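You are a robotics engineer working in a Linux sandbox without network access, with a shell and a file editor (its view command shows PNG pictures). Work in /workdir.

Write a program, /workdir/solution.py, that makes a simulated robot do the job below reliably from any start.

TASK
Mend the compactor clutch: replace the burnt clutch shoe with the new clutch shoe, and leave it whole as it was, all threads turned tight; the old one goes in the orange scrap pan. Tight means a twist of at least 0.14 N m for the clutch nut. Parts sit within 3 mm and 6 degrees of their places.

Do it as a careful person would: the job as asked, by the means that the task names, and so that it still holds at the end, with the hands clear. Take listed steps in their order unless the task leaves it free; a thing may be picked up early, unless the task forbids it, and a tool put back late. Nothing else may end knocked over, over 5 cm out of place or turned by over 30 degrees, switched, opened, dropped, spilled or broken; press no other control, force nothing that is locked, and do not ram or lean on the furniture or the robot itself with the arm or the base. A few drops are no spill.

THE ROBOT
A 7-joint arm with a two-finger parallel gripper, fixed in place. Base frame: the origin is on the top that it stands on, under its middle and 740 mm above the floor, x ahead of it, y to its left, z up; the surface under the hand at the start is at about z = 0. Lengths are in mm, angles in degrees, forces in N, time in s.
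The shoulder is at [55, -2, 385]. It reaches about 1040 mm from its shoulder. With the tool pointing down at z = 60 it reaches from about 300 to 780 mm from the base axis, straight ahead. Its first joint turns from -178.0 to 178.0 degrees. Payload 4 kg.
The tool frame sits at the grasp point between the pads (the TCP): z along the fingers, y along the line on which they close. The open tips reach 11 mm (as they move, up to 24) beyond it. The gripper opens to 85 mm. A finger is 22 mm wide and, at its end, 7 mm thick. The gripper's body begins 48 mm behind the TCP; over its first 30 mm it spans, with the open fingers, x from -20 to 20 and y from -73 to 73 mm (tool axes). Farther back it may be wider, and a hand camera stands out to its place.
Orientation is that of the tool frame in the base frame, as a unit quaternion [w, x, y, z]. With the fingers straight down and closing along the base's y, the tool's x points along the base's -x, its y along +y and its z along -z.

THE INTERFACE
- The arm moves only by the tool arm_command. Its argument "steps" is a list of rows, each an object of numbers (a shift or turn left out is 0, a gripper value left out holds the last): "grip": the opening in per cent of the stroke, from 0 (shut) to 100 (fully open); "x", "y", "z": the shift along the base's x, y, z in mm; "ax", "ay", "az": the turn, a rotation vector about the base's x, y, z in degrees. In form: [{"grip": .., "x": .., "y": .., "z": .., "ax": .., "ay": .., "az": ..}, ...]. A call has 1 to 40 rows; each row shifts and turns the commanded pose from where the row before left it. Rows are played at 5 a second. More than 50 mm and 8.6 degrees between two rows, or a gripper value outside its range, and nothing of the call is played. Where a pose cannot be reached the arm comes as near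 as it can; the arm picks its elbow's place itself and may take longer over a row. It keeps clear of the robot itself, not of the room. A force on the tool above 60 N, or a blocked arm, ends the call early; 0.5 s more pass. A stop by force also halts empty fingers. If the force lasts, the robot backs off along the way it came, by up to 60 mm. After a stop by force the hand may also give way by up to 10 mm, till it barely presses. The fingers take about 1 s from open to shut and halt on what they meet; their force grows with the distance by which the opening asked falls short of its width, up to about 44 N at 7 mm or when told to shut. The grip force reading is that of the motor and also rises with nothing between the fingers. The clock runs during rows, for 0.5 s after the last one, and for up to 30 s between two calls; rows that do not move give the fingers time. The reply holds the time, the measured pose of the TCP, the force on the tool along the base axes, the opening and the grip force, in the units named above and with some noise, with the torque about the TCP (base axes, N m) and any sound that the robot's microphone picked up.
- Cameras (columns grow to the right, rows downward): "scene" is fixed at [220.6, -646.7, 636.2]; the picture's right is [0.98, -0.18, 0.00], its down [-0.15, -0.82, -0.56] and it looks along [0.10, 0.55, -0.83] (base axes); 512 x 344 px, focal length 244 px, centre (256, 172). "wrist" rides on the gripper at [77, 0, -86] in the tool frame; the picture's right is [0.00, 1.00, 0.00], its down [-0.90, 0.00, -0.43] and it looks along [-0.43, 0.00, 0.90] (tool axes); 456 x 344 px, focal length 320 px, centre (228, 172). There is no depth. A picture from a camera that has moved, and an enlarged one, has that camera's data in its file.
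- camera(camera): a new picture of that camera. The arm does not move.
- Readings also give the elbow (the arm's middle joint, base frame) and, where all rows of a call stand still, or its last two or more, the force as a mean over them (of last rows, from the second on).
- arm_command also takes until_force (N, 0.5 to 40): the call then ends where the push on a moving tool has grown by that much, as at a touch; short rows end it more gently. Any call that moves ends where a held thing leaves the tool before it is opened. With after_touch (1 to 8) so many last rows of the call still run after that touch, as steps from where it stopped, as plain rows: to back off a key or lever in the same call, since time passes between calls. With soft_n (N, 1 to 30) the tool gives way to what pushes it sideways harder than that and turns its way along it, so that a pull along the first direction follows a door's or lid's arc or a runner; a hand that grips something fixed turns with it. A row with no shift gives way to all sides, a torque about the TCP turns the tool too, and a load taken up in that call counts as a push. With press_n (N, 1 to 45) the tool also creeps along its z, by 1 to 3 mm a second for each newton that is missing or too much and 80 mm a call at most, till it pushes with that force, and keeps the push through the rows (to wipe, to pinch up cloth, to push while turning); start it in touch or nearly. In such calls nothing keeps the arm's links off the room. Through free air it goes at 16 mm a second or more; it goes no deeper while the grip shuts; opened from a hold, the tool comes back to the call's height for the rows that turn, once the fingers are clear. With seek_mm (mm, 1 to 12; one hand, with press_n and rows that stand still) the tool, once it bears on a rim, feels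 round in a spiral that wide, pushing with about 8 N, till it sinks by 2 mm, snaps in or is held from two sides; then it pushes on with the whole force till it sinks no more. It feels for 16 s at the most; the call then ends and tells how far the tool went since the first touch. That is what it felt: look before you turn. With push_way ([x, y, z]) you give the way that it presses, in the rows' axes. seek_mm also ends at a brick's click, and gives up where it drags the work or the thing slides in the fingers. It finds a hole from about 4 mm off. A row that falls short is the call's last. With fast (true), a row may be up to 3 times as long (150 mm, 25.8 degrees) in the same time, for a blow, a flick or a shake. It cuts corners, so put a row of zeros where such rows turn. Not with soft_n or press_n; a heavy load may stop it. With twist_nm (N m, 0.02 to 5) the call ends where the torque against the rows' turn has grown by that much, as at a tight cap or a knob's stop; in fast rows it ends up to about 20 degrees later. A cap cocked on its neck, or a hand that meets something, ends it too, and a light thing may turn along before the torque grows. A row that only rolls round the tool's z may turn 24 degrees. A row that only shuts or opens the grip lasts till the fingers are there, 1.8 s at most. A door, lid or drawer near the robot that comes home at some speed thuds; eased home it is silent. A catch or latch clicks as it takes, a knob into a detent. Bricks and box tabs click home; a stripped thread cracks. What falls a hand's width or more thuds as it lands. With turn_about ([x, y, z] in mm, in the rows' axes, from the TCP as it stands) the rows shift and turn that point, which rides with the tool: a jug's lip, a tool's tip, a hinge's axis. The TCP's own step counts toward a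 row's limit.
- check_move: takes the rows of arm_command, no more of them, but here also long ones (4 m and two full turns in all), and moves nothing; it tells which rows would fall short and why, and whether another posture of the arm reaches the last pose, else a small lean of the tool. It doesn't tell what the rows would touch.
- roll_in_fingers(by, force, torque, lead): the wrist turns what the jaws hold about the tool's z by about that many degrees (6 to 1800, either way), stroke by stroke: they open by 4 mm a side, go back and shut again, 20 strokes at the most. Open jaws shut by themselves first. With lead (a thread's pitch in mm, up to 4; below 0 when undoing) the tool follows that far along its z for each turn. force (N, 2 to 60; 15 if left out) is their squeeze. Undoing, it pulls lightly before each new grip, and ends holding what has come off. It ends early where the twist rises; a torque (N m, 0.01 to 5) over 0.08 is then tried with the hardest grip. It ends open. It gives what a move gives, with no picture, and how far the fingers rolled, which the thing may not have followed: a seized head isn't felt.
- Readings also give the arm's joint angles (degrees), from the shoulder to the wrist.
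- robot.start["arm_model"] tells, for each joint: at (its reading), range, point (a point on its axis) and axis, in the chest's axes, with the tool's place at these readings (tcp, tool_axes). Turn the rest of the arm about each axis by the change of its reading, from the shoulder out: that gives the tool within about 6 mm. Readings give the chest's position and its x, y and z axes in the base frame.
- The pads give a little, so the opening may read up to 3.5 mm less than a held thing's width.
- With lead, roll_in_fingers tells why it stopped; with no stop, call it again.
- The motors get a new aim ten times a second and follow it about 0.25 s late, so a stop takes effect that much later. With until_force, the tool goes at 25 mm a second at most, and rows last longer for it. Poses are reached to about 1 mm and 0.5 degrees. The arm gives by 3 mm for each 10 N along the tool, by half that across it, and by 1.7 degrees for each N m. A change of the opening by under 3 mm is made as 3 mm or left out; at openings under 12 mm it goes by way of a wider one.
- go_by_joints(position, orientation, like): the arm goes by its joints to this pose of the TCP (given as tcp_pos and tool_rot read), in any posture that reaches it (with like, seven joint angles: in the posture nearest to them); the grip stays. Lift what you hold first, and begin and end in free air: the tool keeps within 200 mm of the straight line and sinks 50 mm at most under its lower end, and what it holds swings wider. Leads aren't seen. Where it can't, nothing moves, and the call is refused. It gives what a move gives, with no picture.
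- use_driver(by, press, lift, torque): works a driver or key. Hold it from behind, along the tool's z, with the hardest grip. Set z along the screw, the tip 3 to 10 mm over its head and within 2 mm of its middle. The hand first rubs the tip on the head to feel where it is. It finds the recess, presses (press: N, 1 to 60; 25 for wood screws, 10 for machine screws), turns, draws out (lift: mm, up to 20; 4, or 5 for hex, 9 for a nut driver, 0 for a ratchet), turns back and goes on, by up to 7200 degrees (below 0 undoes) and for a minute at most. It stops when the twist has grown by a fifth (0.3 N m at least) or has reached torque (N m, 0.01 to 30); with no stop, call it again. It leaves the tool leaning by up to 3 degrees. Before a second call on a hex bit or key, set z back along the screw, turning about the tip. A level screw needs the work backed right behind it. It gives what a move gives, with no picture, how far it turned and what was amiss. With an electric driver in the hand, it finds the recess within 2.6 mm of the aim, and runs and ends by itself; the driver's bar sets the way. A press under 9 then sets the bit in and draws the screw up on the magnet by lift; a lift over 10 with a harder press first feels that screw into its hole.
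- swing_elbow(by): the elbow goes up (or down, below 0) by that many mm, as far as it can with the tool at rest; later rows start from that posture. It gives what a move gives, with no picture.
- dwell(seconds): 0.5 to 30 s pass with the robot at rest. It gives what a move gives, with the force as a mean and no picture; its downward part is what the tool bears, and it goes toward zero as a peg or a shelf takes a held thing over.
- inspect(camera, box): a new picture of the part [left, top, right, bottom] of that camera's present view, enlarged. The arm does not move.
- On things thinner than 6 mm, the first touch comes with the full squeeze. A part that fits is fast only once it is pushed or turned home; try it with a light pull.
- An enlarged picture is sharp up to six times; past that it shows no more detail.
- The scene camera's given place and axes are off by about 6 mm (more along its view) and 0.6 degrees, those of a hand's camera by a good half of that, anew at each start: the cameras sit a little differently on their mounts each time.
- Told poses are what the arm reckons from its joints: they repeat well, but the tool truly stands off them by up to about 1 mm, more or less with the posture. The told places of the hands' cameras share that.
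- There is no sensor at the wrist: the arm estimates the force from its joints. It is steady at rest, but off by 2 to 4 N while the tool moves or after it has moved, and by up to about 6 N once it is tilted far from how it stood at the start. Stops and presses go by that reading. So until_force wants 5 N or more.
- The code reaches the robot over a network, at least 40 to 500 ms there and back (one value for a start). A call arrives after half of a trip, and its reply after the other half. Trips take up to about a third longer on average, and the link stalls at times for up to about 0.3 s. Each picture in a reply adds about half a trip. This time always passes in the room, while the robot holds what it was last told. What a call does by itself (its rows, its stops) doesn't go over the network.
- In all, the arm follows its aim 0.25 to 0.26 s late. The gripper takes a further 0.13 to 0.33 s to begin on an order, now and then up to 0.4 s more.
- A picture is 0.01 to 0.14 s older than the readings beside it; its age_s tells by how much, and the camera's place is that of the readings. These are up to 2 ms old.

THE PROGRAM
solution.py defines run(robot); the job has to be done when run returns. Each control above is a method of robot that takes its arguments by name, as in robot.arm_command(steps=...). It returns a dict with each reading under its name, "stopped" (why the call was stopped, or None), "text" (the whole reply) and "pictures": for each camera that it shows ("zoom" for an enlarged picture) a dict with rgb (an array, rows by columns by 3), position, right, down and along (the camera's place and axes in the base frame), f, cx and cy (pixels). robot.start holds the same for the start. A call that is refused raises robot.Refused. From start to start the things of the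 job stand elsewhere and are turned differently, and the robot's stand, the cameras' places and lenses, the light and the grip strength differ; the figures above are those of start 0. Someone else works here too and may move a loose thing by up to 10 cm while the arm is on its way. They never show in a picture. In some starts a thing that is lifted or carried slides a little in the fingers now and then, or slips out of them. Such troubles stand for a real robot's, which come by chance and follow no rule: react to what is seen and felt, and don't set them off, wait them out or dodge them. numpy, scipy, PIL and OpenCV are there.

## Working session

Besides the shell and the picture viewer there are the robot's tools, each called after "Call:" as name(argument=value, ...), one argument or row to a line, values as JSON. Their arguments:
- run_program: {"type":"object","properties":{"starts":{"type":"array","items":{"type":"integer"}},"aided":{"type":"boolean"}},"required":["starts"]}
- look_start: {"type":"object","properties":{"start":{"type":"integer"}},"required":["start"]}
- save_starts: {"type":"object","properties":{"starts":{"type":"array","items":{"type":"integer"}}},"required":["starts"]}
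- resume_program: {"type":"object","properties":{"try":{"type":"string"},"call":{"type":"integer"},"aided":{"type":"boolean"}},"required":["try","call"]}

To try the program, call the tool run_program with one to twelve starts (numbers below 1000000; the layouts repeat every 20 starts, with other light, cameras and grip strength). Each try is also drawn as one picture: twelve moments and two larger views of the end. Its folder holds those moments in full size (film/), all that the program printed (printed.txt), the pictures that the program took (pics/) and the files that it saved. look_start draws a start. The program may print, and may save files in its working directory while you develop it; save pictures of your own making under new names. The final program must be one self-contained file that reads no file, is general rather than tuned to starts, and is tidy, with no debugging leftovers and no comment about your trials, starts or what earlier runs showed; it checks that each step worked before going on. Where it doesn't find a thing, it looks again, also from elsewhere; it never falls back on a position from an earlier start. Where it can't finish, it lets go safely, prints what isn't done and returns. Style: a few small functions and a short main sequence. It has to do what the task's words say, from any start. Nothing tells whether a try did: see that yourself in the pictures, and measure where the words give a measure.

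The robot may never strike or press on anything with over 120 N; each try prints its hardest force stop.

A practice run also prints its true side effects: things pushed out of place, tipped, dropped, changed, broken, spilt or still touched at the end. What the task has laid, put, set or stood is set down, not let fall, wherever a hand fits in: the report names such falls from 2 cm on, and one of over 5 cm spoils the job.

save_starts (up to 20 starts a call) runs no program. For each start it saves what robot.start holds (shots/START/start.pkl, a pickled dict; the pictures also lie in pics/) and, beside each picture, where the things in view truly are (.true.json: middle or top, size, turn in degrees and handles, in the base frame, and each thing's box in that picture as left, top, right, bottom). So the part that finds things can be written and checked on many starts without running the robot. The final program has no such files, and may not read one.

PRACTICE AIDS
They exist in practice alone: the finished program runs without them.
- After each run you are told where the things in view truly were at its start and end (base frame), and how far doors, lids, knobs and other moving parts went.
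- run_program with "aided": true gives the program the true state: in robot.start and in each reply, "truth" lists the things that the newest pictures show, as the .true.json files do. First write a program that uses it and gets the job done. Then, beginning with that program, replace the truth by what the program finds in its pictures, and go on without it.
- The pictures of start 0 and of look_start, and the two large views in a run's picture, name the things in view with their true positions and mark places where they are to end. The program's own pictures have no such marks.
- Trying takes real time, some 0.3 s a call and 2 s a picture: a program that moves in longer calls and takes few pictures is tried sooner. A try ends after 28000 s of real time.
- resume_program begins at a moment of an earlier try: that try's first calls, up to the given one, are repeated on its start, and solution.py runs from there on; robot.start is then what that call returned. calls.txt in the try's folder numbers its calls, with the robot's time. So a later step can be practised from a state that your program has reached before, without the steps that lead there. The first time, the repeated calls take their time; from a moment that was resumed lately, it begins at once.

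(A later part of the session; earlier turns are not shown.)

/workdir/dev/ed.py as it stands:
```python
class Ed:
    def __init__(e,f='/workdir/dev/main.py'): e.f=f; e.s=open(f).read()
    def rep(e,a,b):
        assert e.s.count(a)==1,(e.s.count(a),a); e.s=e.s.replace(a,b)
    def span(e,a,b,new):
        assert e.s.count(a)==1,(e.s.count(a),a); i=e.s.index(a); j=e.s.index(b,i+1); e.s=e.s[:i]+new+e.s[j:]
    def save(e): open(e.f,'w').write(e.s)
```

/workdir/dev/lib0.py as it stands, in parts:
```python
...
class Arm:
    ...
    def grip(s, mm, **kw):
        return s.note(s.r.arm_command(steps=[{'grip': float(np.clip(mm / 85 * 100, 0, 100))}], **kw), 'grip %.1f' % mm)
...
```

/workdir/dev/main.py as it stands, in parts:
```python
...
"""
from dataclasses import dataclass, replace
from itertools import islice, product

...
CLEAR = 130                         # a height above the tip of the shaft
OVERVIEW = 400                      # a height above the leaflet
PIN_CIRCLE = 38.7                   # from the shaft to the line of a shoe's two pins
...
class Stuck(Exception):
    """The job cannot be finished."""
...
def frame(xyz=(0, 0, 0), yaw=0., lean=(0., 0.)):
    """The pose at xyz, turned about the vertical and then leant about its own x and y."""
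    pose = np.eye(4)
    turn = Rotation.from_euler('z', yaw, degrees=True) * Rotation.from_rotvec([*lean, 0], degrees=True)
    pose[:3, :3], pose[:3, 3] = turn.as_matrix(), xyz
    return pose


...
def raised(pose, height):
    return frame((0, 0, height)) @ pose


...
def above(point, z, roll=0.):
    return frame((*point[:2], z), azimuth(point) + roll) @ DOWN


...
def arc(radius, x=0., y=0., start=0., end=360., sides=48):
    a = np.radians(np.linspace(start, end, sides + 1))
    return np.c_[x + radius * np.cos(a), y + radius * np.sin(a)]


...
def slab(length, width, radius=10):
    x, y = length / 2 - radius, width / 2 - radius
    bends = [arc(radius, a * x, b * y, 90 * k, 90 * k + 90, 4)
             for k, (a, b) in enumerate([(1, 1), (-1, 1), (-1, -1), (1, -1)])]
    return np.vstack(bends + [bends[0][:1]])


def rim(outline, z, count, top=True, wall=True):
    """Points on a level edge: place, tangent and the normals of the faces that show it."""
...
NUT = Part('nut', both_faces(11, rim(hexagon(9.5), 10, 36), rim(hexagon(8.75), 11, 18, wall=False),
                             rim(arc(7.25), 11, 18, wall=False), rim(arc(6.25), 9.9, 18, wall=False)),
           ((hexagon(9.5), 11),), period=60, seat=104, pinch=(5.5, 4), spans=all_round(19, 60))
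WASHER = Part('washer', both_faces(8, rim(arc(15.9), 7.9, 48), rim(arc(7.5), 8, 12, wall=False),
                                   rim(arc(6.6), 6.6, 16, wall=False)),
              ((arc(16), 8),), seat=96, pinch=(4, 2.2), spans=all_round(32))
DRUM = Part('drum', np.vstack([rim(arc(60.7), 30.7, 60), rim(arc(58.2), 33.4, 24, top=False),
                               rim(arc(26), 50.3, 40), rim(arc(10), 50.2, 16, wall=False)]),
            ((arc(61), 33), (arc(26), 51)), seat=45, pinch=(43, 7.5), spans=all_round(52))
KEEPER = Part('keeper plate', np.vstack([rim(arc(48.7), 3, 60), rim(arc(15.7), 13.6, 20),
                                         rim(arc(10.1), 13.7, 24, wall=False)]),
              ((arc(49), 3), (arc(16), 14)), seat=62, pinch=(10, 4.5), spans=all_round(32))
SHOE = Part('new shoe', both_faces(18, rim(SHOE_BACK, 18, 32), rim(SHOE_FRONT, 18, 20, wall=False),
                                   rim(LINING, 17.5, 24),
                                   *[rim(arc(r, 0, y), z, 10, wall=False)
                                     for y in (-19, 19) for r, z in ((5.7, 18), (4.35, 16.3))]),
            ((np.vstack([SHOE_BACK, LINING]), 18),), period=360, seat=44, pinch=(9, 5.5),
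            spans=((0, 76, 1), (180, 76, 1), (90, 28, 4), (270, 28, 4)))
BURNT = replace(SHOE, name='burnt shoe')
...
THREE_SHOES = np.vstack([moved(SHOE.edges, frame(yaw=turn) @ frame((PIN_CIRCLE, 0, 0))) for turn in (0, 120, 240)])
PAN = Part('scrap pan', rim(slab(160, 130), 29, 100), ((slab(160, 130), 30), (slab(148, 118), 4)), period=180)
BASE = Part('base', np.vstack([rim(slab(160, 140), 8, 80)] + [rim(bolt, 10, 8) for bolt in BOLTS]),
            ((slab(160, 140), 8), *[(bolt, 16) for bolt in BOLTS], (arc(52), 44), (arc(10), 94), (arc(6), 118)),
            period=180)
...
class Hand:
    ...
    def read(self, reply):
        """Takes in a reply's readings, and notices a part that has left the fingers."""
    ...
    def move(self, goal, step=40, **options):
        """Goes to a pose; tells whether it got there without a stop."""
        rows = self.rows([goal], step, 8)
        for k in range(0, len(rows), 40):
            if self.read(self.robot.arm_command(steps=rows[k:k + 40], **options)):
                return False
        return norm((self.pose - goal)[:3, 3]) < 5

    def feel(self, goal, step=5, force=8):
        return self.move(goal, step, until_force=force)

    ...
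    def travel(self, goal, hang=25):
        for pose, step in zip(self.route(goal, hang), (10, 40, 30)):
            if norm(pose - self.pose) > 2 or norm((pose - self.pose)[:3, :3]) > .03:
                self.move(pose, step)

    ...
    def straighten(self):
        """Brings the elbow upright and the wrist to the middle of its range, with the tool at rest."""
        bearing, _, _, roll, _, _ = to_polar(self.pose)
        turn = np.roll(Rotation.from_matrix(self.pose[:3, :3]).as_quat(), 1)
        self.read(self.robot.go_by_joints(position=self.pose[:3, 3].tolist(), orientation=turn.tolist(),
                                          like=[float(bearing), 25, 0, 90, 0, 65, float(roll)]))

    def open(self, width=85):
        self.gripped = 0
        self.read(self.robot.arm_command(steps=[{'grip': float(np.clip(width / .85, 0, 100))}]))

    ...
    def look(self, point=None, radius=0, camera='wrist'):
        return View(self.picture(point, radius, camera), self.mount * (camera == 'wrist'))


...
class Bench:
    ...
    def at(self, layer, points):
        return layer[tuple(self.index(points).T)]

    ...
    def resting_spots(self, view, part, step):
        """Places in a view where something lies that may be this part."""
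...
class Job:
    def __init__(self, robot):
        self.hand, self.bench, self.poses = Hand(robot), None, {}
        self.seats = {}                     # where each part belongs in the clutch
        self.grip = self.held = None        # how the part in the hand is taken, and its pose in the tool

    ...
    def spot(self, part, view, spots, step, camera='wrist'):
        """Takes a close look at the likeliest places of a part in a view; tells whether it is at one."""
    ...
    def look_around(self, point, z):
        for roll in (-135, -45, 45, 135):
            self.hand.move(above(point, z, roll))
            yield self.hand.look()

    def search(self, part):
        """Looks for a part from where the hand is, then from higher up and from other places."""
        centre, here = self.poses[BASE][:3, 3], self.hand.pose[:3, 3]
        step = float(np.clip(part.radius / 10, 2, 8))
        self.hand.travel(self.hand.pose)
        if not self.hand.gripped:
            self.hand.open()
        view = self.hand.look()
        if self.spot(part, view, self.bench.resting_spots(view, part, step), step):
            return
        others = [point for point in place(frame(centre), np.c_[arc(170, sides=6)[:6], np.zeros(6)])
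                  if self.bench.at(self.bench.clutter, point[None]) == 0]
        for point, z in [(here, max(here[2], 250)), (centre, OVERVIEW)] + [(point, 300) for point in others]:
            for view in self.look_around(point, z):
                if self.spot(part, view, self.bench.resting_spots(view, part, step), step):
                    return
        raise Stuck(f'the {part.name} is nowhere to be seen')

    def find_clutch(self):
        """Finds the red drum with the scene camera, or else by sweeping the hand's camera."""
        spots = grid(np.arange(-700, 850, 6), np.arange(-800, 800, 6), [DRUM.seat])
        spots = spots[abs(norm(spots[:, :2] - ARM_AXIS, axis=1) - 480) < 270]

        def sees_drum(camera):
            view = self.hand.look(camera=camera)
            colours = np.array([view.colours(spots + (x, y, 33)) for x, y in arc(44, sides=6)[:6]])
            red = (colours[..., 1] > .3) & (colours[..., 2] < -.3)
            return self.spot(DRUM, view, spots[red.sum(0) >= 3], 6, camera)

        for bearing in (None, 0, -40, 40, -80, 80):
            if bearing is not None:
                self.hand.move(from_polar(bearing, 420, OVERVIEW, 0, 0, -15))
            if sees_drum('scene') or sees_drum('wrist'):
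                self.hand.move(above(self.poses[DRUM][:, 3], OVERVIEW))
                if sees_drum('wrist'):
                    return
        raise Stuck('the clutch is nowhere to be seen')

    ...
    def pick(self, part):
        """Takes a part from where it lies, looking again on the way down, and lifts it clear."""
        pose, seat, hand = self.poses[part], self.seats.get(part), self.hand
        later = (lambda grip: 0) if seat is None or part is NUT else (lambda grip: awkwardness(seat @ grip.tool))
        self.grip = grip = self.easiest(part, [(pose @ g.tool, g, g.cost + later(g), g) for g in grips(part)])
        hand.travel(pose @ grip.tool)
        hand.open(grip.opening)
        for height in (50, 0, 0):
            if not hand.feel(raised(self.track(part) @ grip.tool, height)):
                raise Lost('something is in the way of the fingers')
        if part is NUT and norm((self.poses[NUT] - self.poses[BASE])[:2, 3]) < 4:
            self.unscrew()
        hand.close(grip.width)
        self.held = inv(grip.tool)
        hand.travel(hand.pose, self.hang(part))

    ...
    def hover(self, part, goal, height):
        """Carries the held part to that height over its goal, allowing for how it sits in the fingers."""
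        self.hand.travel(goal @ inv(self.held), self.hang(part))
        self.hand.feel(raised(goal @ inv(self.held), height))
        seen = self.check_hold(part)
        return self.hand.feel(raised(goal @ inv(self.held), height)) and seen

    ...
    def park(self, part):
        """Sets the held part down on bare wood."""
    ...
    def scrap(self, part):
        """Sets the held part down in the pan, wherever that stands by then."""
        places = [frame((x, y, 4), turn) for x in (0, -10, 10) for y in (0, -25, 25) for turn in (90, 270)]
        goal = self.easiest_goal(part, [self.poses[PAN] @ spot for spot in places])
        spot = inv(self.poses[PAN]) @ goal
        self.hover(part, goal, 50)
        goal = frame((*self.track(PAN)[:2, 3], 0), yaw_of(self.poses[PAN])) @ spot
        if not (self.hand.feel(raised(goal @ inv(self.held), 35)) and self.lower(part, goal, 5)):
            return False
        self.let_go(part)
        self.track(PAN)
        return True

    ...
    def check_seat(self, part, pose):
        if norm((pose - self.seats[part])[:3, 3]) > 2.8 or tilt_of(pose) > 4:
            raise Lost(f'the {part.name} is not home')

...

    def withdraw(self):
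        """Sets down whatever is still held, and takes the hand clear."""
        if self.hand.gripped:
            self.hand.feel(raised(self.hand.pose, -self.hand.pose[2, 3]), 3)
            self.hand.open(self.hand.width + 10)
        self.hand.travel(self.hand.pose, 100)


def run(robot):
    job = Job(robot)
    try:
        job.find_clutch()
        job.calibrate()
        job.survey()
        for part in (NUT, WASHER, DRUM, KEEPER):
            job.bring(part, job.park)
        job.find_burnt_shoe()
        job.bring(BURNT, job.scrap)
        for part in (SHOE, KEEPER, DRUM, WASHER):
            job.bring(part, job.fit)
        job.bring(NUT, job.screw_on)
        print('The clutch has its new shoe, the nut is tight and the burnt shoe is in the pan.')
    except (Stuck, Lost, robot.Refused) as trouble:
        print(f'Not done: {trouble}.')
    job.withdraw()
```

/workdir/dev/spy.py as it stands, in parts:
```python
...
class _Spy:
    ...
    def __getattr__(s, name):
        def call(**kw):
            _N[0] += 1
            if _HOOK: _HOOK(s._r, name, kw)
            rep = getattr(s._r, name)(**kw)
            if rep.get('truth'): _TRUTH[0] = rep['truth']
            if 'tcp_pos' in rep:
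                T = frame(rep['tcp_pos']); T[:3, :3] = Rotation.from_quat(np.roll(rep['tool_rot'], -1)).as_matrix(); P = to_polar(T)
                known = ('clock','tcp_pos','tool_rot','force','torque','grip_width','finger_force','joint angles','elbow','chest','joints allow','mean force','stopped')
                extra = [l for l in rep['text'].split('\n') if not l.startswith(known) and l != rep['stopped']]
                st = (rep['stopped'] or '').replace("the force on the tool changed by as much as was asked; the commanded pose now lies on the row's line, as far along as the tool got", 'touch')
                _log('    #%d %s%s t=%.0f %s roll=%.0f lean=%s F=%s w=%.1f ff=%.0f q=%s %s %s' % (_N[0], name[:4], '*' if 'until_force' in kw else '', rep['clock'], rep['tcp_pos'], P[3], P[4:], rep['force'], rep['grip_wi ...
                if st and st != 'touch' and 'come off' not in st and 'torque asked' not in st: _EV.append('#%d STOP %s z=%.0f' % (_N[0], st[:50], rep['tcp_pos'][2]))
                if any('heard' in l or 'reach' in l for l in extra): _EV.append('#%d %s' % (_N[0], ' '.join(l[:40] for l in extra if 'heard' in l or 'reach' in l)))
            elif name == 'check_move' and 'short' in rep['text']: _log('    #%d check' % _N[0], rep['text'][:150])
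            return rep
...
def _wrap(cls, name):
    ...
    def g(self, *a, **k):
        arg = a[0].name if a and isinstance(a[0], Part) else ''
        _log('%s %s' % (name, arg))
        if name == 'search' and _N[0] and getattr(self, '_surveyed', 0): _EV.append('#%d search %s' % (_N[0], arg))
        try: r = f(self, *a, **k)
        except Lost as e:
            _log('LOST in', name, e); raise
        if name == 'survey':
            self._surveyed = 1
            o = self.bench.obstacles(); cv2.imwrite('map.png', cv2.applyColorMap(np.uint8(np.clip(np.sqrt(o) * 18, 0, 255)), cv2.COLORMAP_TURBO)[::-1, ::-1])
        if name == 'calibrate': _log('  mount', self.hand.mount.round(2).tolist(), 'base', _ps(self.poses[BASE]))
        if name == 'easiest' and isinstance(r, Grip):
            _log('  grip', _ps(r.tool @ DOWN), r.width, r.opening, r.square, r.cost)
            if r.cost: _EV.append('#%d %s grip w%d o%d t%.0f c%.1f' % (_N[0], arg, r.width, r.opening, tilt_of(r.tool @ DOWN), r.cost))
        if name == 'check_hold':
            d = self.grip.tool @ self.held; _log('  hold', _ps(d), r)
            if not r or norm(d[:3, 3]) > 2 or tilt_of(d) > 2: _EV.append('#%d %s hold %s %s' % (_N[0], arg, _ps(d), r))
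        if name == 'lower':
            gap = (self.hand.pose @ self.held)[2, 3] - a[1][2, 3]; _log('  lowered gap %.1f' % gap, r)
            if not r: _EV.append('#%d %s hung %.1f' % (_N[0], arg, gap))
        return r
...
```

View /workdir/dev/a.png

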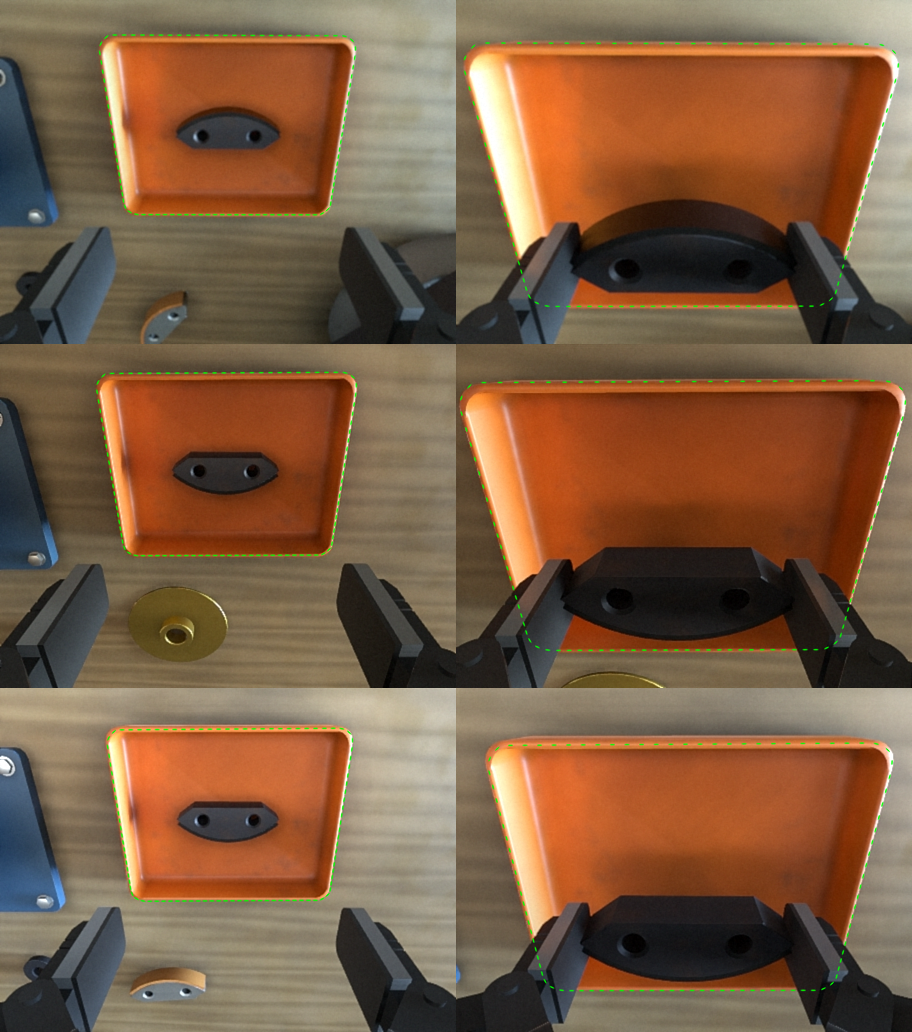

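```bash
cd /workdir; cat > dev/e1.py <<'EOF'
from ed import Ed
e=Ed()
e.rep("rim(slab(160, 130), 29, 100)","rim(slab(160, 130), 27, 100)")
e.rep("from dataclasses import dataclass, replace\n","from contextlib import suppress\nfrom dataclasses import dataclass, replace\nfrom functools import partial\n")
e.rep("""        self.read(self.robot.go_by_joints(position=self.pose[:3, 3].tolist(), orientation=turn.tolist(),
                                          like=[float(bearing), 25, 0, 90, 0, 65, float(roll)]))
""","""        with suppress(self.robot.Refused):
            self.read(self.robot.go_by_joints(position=self.pose[:3, 3].tolist(), orientation=turn.tolist(),
                                              like=[float(bearing), 25, 0, 90, 0, 65, float(roll)]))
""")
e.rep("self.hand.move(above(point, z, roll))\n            yield","self.hand.move(above(point, z, roll) @ frame((.3 * z, 0, 0)))\n            yield")
e.span("    def search(self, part):","    def find_clutch",'''    def outlooks(self):
        """Views of the bench: from where the hand is, then from higher up and from other places."""
        centre, here = self.poses[BASE][:3, 3], self.hand.pose[:3, 3]
        yield self.hand.look()
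        self.hand.move(raised(self.hand.pose, max(LOOKOUT - here[2], 0)))
        yield from self.look_around(here, LOOKOUT)
        yield from self.look_around(centre, OVERVIEW)
        for point in centre[:2] + arc(170, sides=6)[:6]:
            if self.bench.at(self.bench.clutter, point[None]) == 0:
                yield from self.look_around(point, LOOKOUT)

    def search(self, part):
        """Finds a part wherever it lies."""
        step = float(np.clip(part.radius / 10, 2, 8))
        seat = [self.seats[part][:3, 3]] if part in self.seats else []
        self.hand.travel(self.hand.pose)
        if not self.hand.gripped:
            self.hand.open()
        for view in self.outlooks():
            if self.spot(part, view, np.vstack([self.bench.resting_spots(view, part, step), *seat]), step):
                return
        raise Stuck(f'the {part.name} is nowhere to be seen')

''')
e.rep("OVERVIEW = 400                      # a height above the leaflet","LOOKOUT, OVERVIEW = 300, 400        # heights above the leaflet")
e.rep("for height in (50, 0, 0):","for height in (0,) if pose[2, 3] > 40 else (50, 0, 0):")
e.rep("> 2.8 or","> 4 or")
e.rep("self.hover(part, goal, 50)","self.hover(part, goal, 100)")
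e.rep("self.grip = self.held = None        # how the part in the hand is taken, and its pose in the tool",
      "self.load = self.grip = None        # the part last taken, and how\n        self.held = None                    # its pose in the tool")
e.rep("        self.held = inv(grip.tool)\n","        self.load, self.held = part, inv(grip.tool)\n")
e.span("    def withdraw(self):","XXXX" if 0 else "    job.withdraw()",'''    def withdraw(self):
        """Sets down whatever is still held, and takes the hand clear."""
        with suppress(Stuck, Lost):
            if self.hand.gripped:
                self.park(self.load)
        with suppress(Lost):
            if self.hand.gripped:
                self.hand.feel(raised(self.hand.pose, -self.hand.pose[2, 3]), 3)
                self.hand.open(self.hand.width + 10)
        self.hand.travel(self.hand.pose, 100)


def run(robot):
    job = Job(robot)
    cover = NUT, WASHER, DRUM, KEEPER
    steps = [('find the clutch', job.find_clutch), ('measure it', job.calibrate), ('survey the bench', job.survey),
             *[(f'take off the {part.name}', partial(job.bring, part, job.park)) for part in cover],
             ('find the burnt shoe', job.find_burnt_shoe), ('scrap it', partial(job.bring, BURNT, job.scrap)),
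             *[(f'fit the {part.name}', partial(job.bring, part, job.fit)) for part in (SHOE, KEEPER, DRUM, WASHER)],
             ('tighten the nut', partial(job.bring, NUT, job.screw_on))]
    try:
        while steps:
            steps[0][1]()
            del steps[0]
        print('The clutch has its new shoe, the nut is tight and the burnt shoe is in the pan.')
    except (Stuck, Lost, robot.Refused) as trouble:
        print(f'Stopped: {trouble}. Not done: {", ".join(name for name, _ in steps)}.')
''')
e.save()
e=Ed('/workdir/dev/spy.py')
e.rep("st != 'touch' and","not st.endswith('touch') and")
e.rep("norm(d[:3, 3]) > 2 or","norm(d[:3, 3]) > 3 or")
e.save()
EOF
cd dev && python e1.py && cd .. && cat dev/main.py dev/spy.py > solution.py && python -c "import solution" && tail -22 dev/main.py
```

```text
            if self.hand.gripped:
                self.hand.feel(raised(self.hand.pose, -self.hand.pose[2, 3]), 3)
                self.hand.open(self.hand.width + 10)
        self.hand.travel(self.hand.pose, 100)


def run(robot):
    job = Job(robot)
    cover = NUT, WASHER, DRUM, KEEPER
    steps = [('find the clutch', job.find_clutch), ('measure it', job.calibrate), ('survey the bench', job.survey),
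             *[(f'take off the {part.name}', partial(job.bring, part, job.park)) for part in cover],
             ('find the burnt shoe', job.find_burnt_shoe), ('scrap it', partial(job.bring, BURNT, job.scrap)),
             *[(f'fit the {part.name}', partial(job.bring, part, job.fit)) for part in (SHOE, KEEPER, DRUM, WASHER)],
             ('tighten the nut', partial(job.bring, NUT, job.screw_on))]
    try:
        while steps:
            steps[0][1]()
            del steps[0]
        print('The clutch has its new shoe, the nut is tight and the burnt shoe is in the pan.')
    except (Stuck, Lost, robot.Refused) as trouble:
        print(f'Stopped: {trouble}. Not done: {", ".join(name for name, _ in steps)}.')
    job.withdraw()
```

Call:
run_program(
  starts=[0,4,10,18,6,9],
  aided=true,
)

```text
start 0: the program ran to its end; ended at 934 s after 291 calls; force stops 0; side effects: none; picture: runs/012_start0/film.png
truly, at the start (base frame, mm): clutch shoe middle [386.0, -422.0, 9.0], turned -71.0 degrees; clutch drum middle [219.0, -488.0, 71.0], turned 135.0 degrees; thick clutch washer middle [219.0, -488.0, 100.0], turned 135.0 degrees; clutch nut middle [219.0, -488.0, 109.0], turned 135.0 degrees; orange scrap pan top [294.0, -303.0, 4.0], turned 135.0 degrees; orange scrap pan middle [294.0, -303.0, 15.0], turned 135.0 degrees; clutch leaflet middle [62.0, -672.0, 133.0], turned 122.0 degrees
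truly, at the end (base frame, mm): clutch drum middle [219.0, -488.0, 71.0], turned 132.0 degrees; thick clutch washer middle [219.0, -488.0, 100.0], turned 134.0 degrees; clutch nut middle [219.0, -488.0, 109.0], turned 139.0 degrees; burnt clutch shoe middle [272.0, -325.0, 13.0], turned -135.0 degrees; orange scrap pan top [294.0, -303.0, 4.0], turned 135.0 degrees; clutch leaflet middle [62.0, -672.0, 133.0], turned 122.0 degrees; orange scrap pan middle [294.0, -303.0, 15.0], turned 135.0 degrees
nut: the nut did not come off
The clutch has its new shoe, the nut is tight and the burnt shoe is in the pan.
#44 STOP the grip shut on nothing z=146; #45 STOP the jaws are shut, and hold nothing z=146; #46 STOP the jaws are shut, and hold nothing z=146; #47 STOP the jaws are shut, and hold nothing z=146; #48 STOP the jaws are shut, and hold nothing z=146; #49 STOP the jaws are shut, and hold nothing z=146; #50 STOP the jaws are shut, and hold nothing z=146; #50 search nut; #67 nut hold [-0.7  1.  -2.8] y-1 t0.0 True; #165 new shoe hung 2.9; #170 new shoe hung 13.5; #175 new shoe hold [ 0.1  0.5 -1.7] y-0 t5.4 True; #257 washer hung 18.3; #267 nut grip w19 o31 t0 c1.0 cpu 23

start 4: the program ran to its end; ended at 775 s after 236 calls; force stops 0; side effects: none; picture: runs/012_start4/film.png
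truly, at the start (base frame, mm): clutch shoe middle [558.0, 488.0, 9.0], turned -45.0 degrees; clutch drum middle [290.0, 417.0, 71.0], turned 45.0 degrees; thick clutch washer middle [290.0, 417.0, 100.0], turned 45.0 degrees; clutch nut middle [290.0, 417.0, 109.0], turned 45.0 degrees; orange scrap pan top [438.0, 594.0, 4.0], turned 45.0 degrees; clutch leaflet middle [70.0, 570.0, 133.0], turned 48.0 degrees; bearings box middle [-293.0, 293.0, 50.0], turned 55.0 degrees
truly, at the end (base frame, mm): clutch drum middle [290.0, 417.0, 71.0], turned 45.0 degrees; thick clutch washer middle [290.0, 418.0, 100.0], turned 45.0 degrees; clutch nut middle [290.0, 417.0, 109.0], turned -159.0 degrees; burnt clutch shoe middle [461.0, 573.0, 13.0], turned -46.0 degrees; orange scrap pan top [438.0, 594.0, 4.0], turned 45.0 degrees; clutch leaflet middle [70.0, 570.0, 133.0], turned 48.0 degrees; orange scrap pan middle [438.0, 594.0, 15.0], turned 45.0 degrees
The clutch has its new shoe, the nut is tight and the burnt shoe is in the pan.
#122 burnt shoe hold [-1.9 -0.8 -1.1] y0 t3.5 True; #145 new shoe hold [ 1.  -0.3 -0.7] y0 t3.6 True cpu 19

start 10: the program ran to its end; ended at 797 s after 237 calls; force stops 0; side effects: none; picture: runs/012_start10/film.png
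truly, at the start (base frame, mm): clutch shoe middle [456.0, 283.0, 9.0], turned 67.0 degrees; clutch drum middle [500.0, 190.0, 71.0], turned 0.0 degrees; thick clutch washer middle [500.0, 190.0, 100.0], turned 0.0 degrees; clutch nut middle [500.0, 190.0, 109.0], turned 0.0 degrees; orange scrap pan top [730.0, 210.0, 4.0], turned 0.0 degrees; clutch leaflet middle [567.0, 429.0, 133.0], turned 1.0 degrees
truly, at the end (base frame, mm): clutch drum middle [500.0, 190.0, 71.0], turned 1.0 degrees; thick clutch washer middle [501.0, 191.0, 100.0], turned 1.0 degrees; clutch nut middle [500.0, 190.0, 109.0], turned 163.0 degrees; burnt clutch shoe middle [730.0, 231.0, 13.0], turned -89.0 degrees; orange scrap pan top [730.0, 210.0, 4.0], turned 0.0 degrees; clutch leaflet middle [567.0, 429.0, 133.0], turned 1.0 degrees; orange scrap pan middle [730.0, 210.0, 15.0], turned 0.0 degrees
The clutch has its new shoe, the nut is tight and the burnt shoe is in the pan.
#133 new shoe grip w76 o82 t0 c3.0 cpu 20

start 18: the program ran to its end; ended at 782 s after 268 calls; force stops 0; side effects: none; picture: runs/012_start18/film.png
truly, at the start (base frame, mm): clutch shoe middle [194.0, -239.0, 9.0], turned -79.0 degrees; clutch drum middle [184.0, -382.0, 71.0], turned 135.0 degrees; thick clutch washer middle [184.0, -382.0, 100.0], turned 135.0 degrees; clutch nut middle [184.0, -382.0, 109.0], turned 135.0 degrees; orange scrap pan top [7.0, -233.0, 4.0], turned 135.0 degrees; clutch leaflet middle [65.0, -567.0, 133.0], turned 131.0 degrees; orange scrap pan middle [7.0, -233.0, 15.0], turned 135.0 degrees
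truly, at the end (base frame, mm): clutch drum middle [184.0, -382.0, 71.0], turned 135.0 degrees; thick clutch washer middle [184.0, -383.0, 100.0], turned 135.0 degrees; clutch nut middle [184.0, -382.0, 109.0], turned -60.0 degrees; burnt clutch shoe middle [-10.0, -251.0, 13.0], turned -135.0 degrees; orange scrap pan top [7.0, -233.0, 4.0], turned 135.0 degrees; clutch leaflet middle [65.0, -567.0, 133.0], turned 131.0 degrees; orange scrap pan middle [7.0, -233.0, 15.0], turned 135.0 degrees
nut: it slipped out of the fingers
nut: it slipped out of the fingers
The clutch has its new shoe, the nut is tight and the burnt shoe is in the pan.
#48 STOP stopped in row 31: the held thing left the tool; t z=158; #48 heard: thud; #48 search nut; #52 nut grip w19 o31 t0 c1.0; #149 new shoe grip w76 o85 t0 c1.0; #229 nut grip w19 o31 t0 c1.0; #239 STOP stopped in row 14: the held thing left the tool; t z=159; #239 heard: thud; #239 search nut; #243 nut grip w19 o31 t0 c1.0 cpu 22

start 6: the program ran to its end; ended at 776 s after 251 calls; force stops 0; side effects: none; picture: runs/012_start6/film.png
truly, at the start (base frame, mm): clutch shoe middle [265.0, -300.0, 9.0], turned -86.0 degrees; clutch drum middle [290.0, -488.0, 71.0], turned 135.0 degrees; thick clutch washer middle [290.0, -488.0, 100.0], turned 135.0 degrees; clutch nut middle [290.0, -488.0, 109.0], turned 135.0 degrees; orange scrap pan top [113.0, -339.0, 4.0], turned 135.0 degrees
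truly, at the end (base frame, mm): clutch drum middle [290.0, -488.0, 71.0], turned 137.0 degrees; thick clutch washer middle [289.0, -488.0, 100.0], turned 78.0 degrees; clutch nut middle [290.0, -488.0, 109.0], turned -44.0 degrees; burnt clutch shoe middle [109.0, -344.0, 13.0], turned -135.0 degrees; orange scrap pan top [113.0, -339.0, 4.0], turned 135.0 degrees; clutch leaflet middle [64.0, -566.0, 133.0], turned 133.0 degrees; orange scrap pan middle [113.0, -339.0, 15.0], turned 135.0 degrees
washer: it slipped out of the fingers
The clutch has its new shoe, the nut is tight and the burnt shoe is in the pan.
#185 drum hold [-1.  -1.  -4.8] y0 t0.0 True; #202 STOP stopped in row 8: the held thing left the tool; th z=97; #202 search washer; #227 nut grip w19 o31 t0 c1.0 cpu 21

start 9: the program ran to its end; ended at 882 s after 268 calls; force stops 0; side effects: none; picture: runs/012_start9/film.png
truly, at the start (base frame, mm): clutch shoe middle [426.0, -126.0, 9.0], turned -156.0 degrees; clutch drum middle [361.0, -346.0, 71.0], turned 135.0 degrees; thick clutch washer middle [361.0, -346.0, 100.0], turned 135.0 degrees; clutch nut middle [361.0, -346.0, 109.0], turned 135.0 degrees; orange scrap pan top [184.0, -198.0, 4.0], turned 135.0 degrees
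truly, at the end (base frame, mm): clutch drum middle [361.0, -347.0, 71.0], turned 136.0 degrees; thick clutch washer middle [361.0, -346.0, 100.0], turned 93.0 degrees; clutch nut middle [361.0, -346.0, 109.0], turned 90.0 degrees; burnt clutch shoe middle [159.0, -221.0, 13.0], turned -134.0 degrees; orange scrap pan top [184.0, -198.0, 4.0], turned 135.0 degrees; clutch leaflet middle [134.0, -459.0, 133.0], turned 140.0 degrees; orange scrap pan middle [184.0, -198.0, 15.0], turned 135.0 degrees
washer: the washer has moved
The clutch has its new shoe, the nut is tight and the burnt shoe is in the pan.
#205 search washer; #263 out of reach, approached as far as the a; #264 out of reach, approached as far as the a; #265 out of reach, approached as far as the a; #266 out of reach, approached as far as the a cpu 23
```

```bash
cd /workdir; sed -n '/^pick nut/,/^pick washer/p' runs/012_start0/log.txt | cut -c1-260 | head -70
```

```text
pick nut
easiest nut
  grip [ 0.  0. 26.] y0 t0.0 19 31 True 0.0
    #38 arm_ t=67 [219.6, -487.3, 399.6] roll=-2 lean=[0.1 0.4] F=[0.9, 2.2, -1.0] w=85.2 ff=0 q=[-65  29  13  69  -6  83   3]  
    #39 arm_ t=70 [220.6, -487.4, 155.2] roll=-3 lean=[-0.2 -0.1] F=[-0.9, -0.3, 1.1] w=85.2 ff=0 q=[-66  44   9  92  -9  45   4]  
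    #40 arm_ t=72 [219.4, -486.9, 155.7] roll=-3 lean=[-0.2 -0.1] F=[-0.3, -0.4, 0.3] w=31.3 ff=0 q=[-66  44   9  92  -9  45   4]  
  #41 see nut [ 220.  -488.1  104.3] y-75 t0.0 d=[-0.  -0.4  0.1] score 0.86  TRUE [219.0, -488.0, 109.0] foot 104.0 y135.0 t0
    #42 arm_* t=75 [220.2, -488.6, 129.3] roll=-3 lean=[-0.2 -0.1] F=[-0.1, 1.0, 1.0] w=31.3 ff=0 q=[-66  47   9  92  -9  42   5]  
    #43 roll t=151 [220.5, -488.0, 138.9] roll=-163 lean=[0.7 0.4] F=[1.2, -0.4, -0.6] w=28.8 ff=0 q=[-94  52 -38  91  40  50 165]  ['fingers rolled: -920.0', 'strokes: 6']
    #44 roll t=218 [223.2, -489.0, 145.8] roll=27 lean=[-0.5  0.4] F=[0.4, -0.4, -0.5] w=0.0 ff=35 q=[-69  45   3  91  -2  44  28] STOP:the grip shut on nothing ['fingers rolled: -550.0', 'strokes: 4']
    #45 roll t=220 [223.3, -489.0, 145.8] roll=27 lean=[-0.5  0.4] F=[0.6, -0.5, -0.6] w=0.0 ff=35 q=[-69  45   3  91  -2  44  28] STOP:the jaws are shut, and hold nothing ['fingers rolled: 0.0', 'strokes: 0']
    #46 roll t=223 [223.2, -489.0, 145.8] roll=27 lean=[-0.5  0.4] F=[0.5, -0.6, -0.7] w=0.0 ff=36 q=[-69  45   3  91  -2  44  28] STOP:the jaws are shut, and hold nothing ['fingers rolled: 0.0', 'strokes: 0']
    #47 roll t=225 [223.2, -489.0, 145.8] roll=27 lean=[-0.5  0.4] F=[0.5, -0.5, -0.7] w=0.0 ff=36 q=[-69  45   3  91  -2  44  28] STOP:the jaws are shut, and hold nothing ['fingers rolled: 0.0', 'strokes: 0']
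    #48 roll t=227 [223.2, -489.0, 145.8] roll=27 lean=[-0.5  0.4] F=[0.5, -0.5, -0.7] w=0.0 ff=35 q=[-69  45   3  91  -2  44  28] STOP:the jaws are shut, and hold nothing ['fingers rolled: 0.0', 'strokes: 0']
    #49 roll t=230 [223.2, -489.0, 145.8] roll=27 lean=[-0.5  0.4] F=[0.6, -0.5, -0.6] w=0.0 ff=35 q=[-69  45   3  91  -2  44  28] STOP:the jaws are shut, and hold nothing ['fingers rolled: 0.0', 'strokes: 0']
    #50 roll t=232 [223.2, -489.0, 145.8] roll=27 lean=[-0.5  0.4] F=[0.6, -0.6, -0.7] w=0.0 ff=35 q=[-69  45   3  91  -2  44  28] STOP:the jaws are shut, and hold nothing ['fingers rolled: 0.0', 'strokes: 0']
LOST in pick the nut did not come off
search nut
    #51 arm_ t=233 [222.9, -488.6, 155.3] roll=27 lean=[-0.6  0.2] F=[0.0, 0.0, -2.6] w=0.0 ff=35 q=[-69  44   3  91  -2  45  28]  
    #52 arm_ t=236 [222.9, -488.7, 154.8] roll=27 lean=[-0.5  0.4] F=[0.0, 0.0, -2.7] w=85.2 ff=0 q=[-69  44   3  91  -2  45  28]  
  #54 see nut [ 220.4 -488.4  112.4] y11 t0.0 d=[-3.1  2.1 -5.6] score 0.93  TRUE [219.0, -488.0, 116.0] foot 111.0 y161.0 t0
pick nut
easiest nut
  grip [ 0.  0. 26.] y-60 t0.0 19 31 True 0.0
    #56 arm_ t=239 [220.1, -489.2, 155.8] roll=23 lean=[-0.3  0. ] F=[0.7, 0.9, -2.0] w=85.2 ff=0 q=[-70  44   4  91  -4  45  26]  
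    #57 arm_ t=241 [220.1, -489.2, 155.6] roll=23 lean=[-0.3  0. ] F=[0.7, 0.9, -2.0] w=30.7 ff=0 q=[-70  44   4  91  -4  45  26]  
  #58 see nut [ 220.2 -488.3  111.9] y11 t0.0 d=[-0.2  0.1 -0.5] score 0.95  TRUE [219.0, -488.0, 116.0] foot 111.0 y161.0 t0
    #59 arm_* t=244 [220.5, -488.6, 137.8] roll=23 lean=[ 0.5 -0. ] F=[0.3, 0.0, 0.3] w=30.7 ff=0 q=[-70  46   3  92  -4  43  27]  
    #60 roll t=302 [220.6, -487.9, 148.8] roll=-157 lean=[ 0.6 -0.2] F=[0.7, 0.0, -3.1] w=18.9 ff=44 q=[-97  54 -45  90  45  55 168] STOP:it has come off its thread and is still held ['fingers rolled: -720.0', 'strokes: 5']
    #61 arm_ t=303 [220.6, -487.9, 148.7] roll=-157 lean=[ 0.6 -0.2] F=[0.7, 0.0, -3.1] w=18.9 ff=44 q=[-97  54 -45  90  45  55 168]  
    #62 arm_ t=312 [220.7, -487.9, 156.0] roll=-110 lean=[ 0.7 -0.2] F=[-0.3, 0.1, -0.8] w=18.9 ff=44 q=[-50  48  36  93 -34  50 -83]  
    #63 arm_ t=314 [220.6, -488.3, 157.6] roll=-157 lean=[ 0.6 -0.2] F=[0.8, 0.1, -1.0] w=18.9 ff=44 q=[ -44   52   48   92  -43   56 -123]  
park nut
easiest nut
    #65 arm_ t=320 [306.9, -578.3, 157.5] roll=7 lean=[0. 0.] F=[-0.8, 0.4, 0.0] w=18.9 ff=44 q=[-64  57   8  62  -8  62  11]  
    #66 arm_* t=324 [307.8, -578.1, 66.5] roll=7 lean=[0.1 0.1] F=[1.1, 0.5, 1.2] w=18.9 ff=44 q=[-64  64   7  63  -8  53  12]  
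check_hold nut
  #67 see nut [ 307.1 -577.    37.7] y-1 t0.1 d=[-0.7  1.  -2.8] score 0.80  TRUE [307.0, -577.0, 43.0] foot 38.0 y-31.0 t1
  hold [-0.7  1.  -2.8] y-1 t0.0 True
    #68 arm_* t=326 [307.2, -579.6, 69.0] roll=8 lean=[ 0.2 -0. ] F=[1.6, 1.0, -1.1] w=18.9 ff=44 q=[-64  64   7  63  -8  53  13]  
lower nut
    #69 arm_* t=330 [308.8, -579.6, 33.7] roll=8 lean=[-0.2 -0.3] F=[0.4, 0.9, 0.6] w=18.9 ff=44 q=[-64  67   7  63  -8  50  13]  
    #70 arm_* t=333 [308.8, -580.4, 28.6] roll=8 lean=[0.1 0.1] F=[0.9, 0.9, 0.3] w=18.9 ff=43 q=[-64  68   7  62  -8  50  13] STOP:stopped in row 10: touch 
  lowered gap -0.2 True
    #71 arm_ t=334 [308.7, -580.0, 28.5] roll=8 lean=[0.1 0.1] F=[1.4, 0.1, -0.7] w=31.3 ff=0 q=[-64  68   7  62  -8  50  13]  
    #72 arm_ t=338 [308.3, -579.6, 155.1] roll=8 lean=[0. 0.] F=[-0.2, -1.1, -1.8] w=31.3 ff=0 q=[-64  57   8  61  -8  62  12]  
  #73 see nut [ 308.  -578.    -2.9] y1 t0.0 d=[-0.1  1.3 -2.7] score 0.93  TRUE [308.0, -578.0, 5.0] foot 0.0 y-30.0 t0
pick washer
pick nut
easiest nut
  grip [ 0.  0. 29.] y-60 t0.0 19 31 True 1.0
    #268 arm_ t=710 [308.7, -577.6, 153.8] roll=8 lean=[0.1 0.5] F=[0.7, 0.2, -1.0] w=43.7 ff=0 q=[-62  57  11  61 -11  63  14]  
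    #269 arm_ t=712 [308.9, -577.6, 155.0] roll=8 lean=[0.1 0.1] F=[0.5, -0.4, -0.7] w=30.7 ff=0 q=[-62  57  11  62 -11  62  14]  
  #270 see nut [ 307.4 -577.6   -4.1] y1 t0.0 d=[-0.6  0.4 -1.2] score 0.93  TRUE [308.0, -578.0, 5.0] foot 0.0 y-30.0 t0
    #271 arm_* t=717 [307.3, -577.8, 74.9] roll=8 lean=[0.2 0.1] F=[1.0, 0.0, -0.4] w=30.7 ff=0 q=[-62  64  10  63 -12  54  15]  
  #272 see nut [ 307.8 -577.4   -2.3] y0 t0.0 d=[0.3 0.2 1.9] score 0.93  TRUE [308.0, -578.0, 5.0] foot 0.0 y-30.0 t0
    #273 arm_* t=721 [307.1, -578.0, 27.0] roll=7 lean=[-0.1 -0.2] F=[-0.1, 0.0, 0.9] w=30.7 ff=0 q=[-62  68  10  63 -12  50  15]  
  #274 see nut [ 308.1 -578.3    0.4] y0 t0.0 d=[ 0.4 -0.9  2.6] score 0.96  TRUE [308.0, -578.0, 5.0] foot 0.0 y-30.0 t0
    #275 arm_* t=723 [308.2, -578.1, 29.4] roll=7 lean=[-0.2  0.1] F=[0.3, -0.8, -0.8] w=30.7 ff=0 q=[-62  68  10  63 -12  50  14]  
    #276 arm_ t=725 [308.1, -578.2, 29.5] roll=7 lean=[-0.1  0.2] F=[0.0, -0.6, -0.9] w=18.9 ff=44 q=[-62  68  10  62 -12  50  14]  
    #277 arm_ t=728 [307.7, -577.8, 160.2] roll=7 lean=[-0.2  0.1] F=[0.8, -0.1, -2.2] w=18.9 ff=43 q=[-62  57  11  62 -10  63  13]  
screw_on nut
easiest nut
    #279 arm_ t=730 [219.1, -488.5, 159.6] roll=-0 lean=[-0.   0.4] F=[-0.6, -1.0, -0.6] w=18.9 ff=43 q=[-64  44  14  91 -13  47  10]  
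    #280 arm_* t=732 [219.8, -488.8, 153.4] roll=0 lean=[ 0.  -0.3] F=[-1.3, -0.4, -0.4] w=18.9 ff=44 q=[-64  44  13  92 -13  45  11]  
check_hold nut
  #281 see nut [ 220.2 -488.1  123.6] y-11 t0.3 d=[ 0.3  0.8 -0.8] score 0.85  TRUE [220.0, -489.0, 129.0] foot 124.0 y-42.0 t1
  hold [ 0.2  0.8 -0.8] y1 t0.0 True
    #282 arm_* t=734 [219.6, -488.8, 155.1] roll=-1 lean=[ 0.  -0.4] F=[-0.5, -1.2, -1.4] w=18.9 ff=44 q=[-64  44  14  92 -13  45  10]  
lower nut
```

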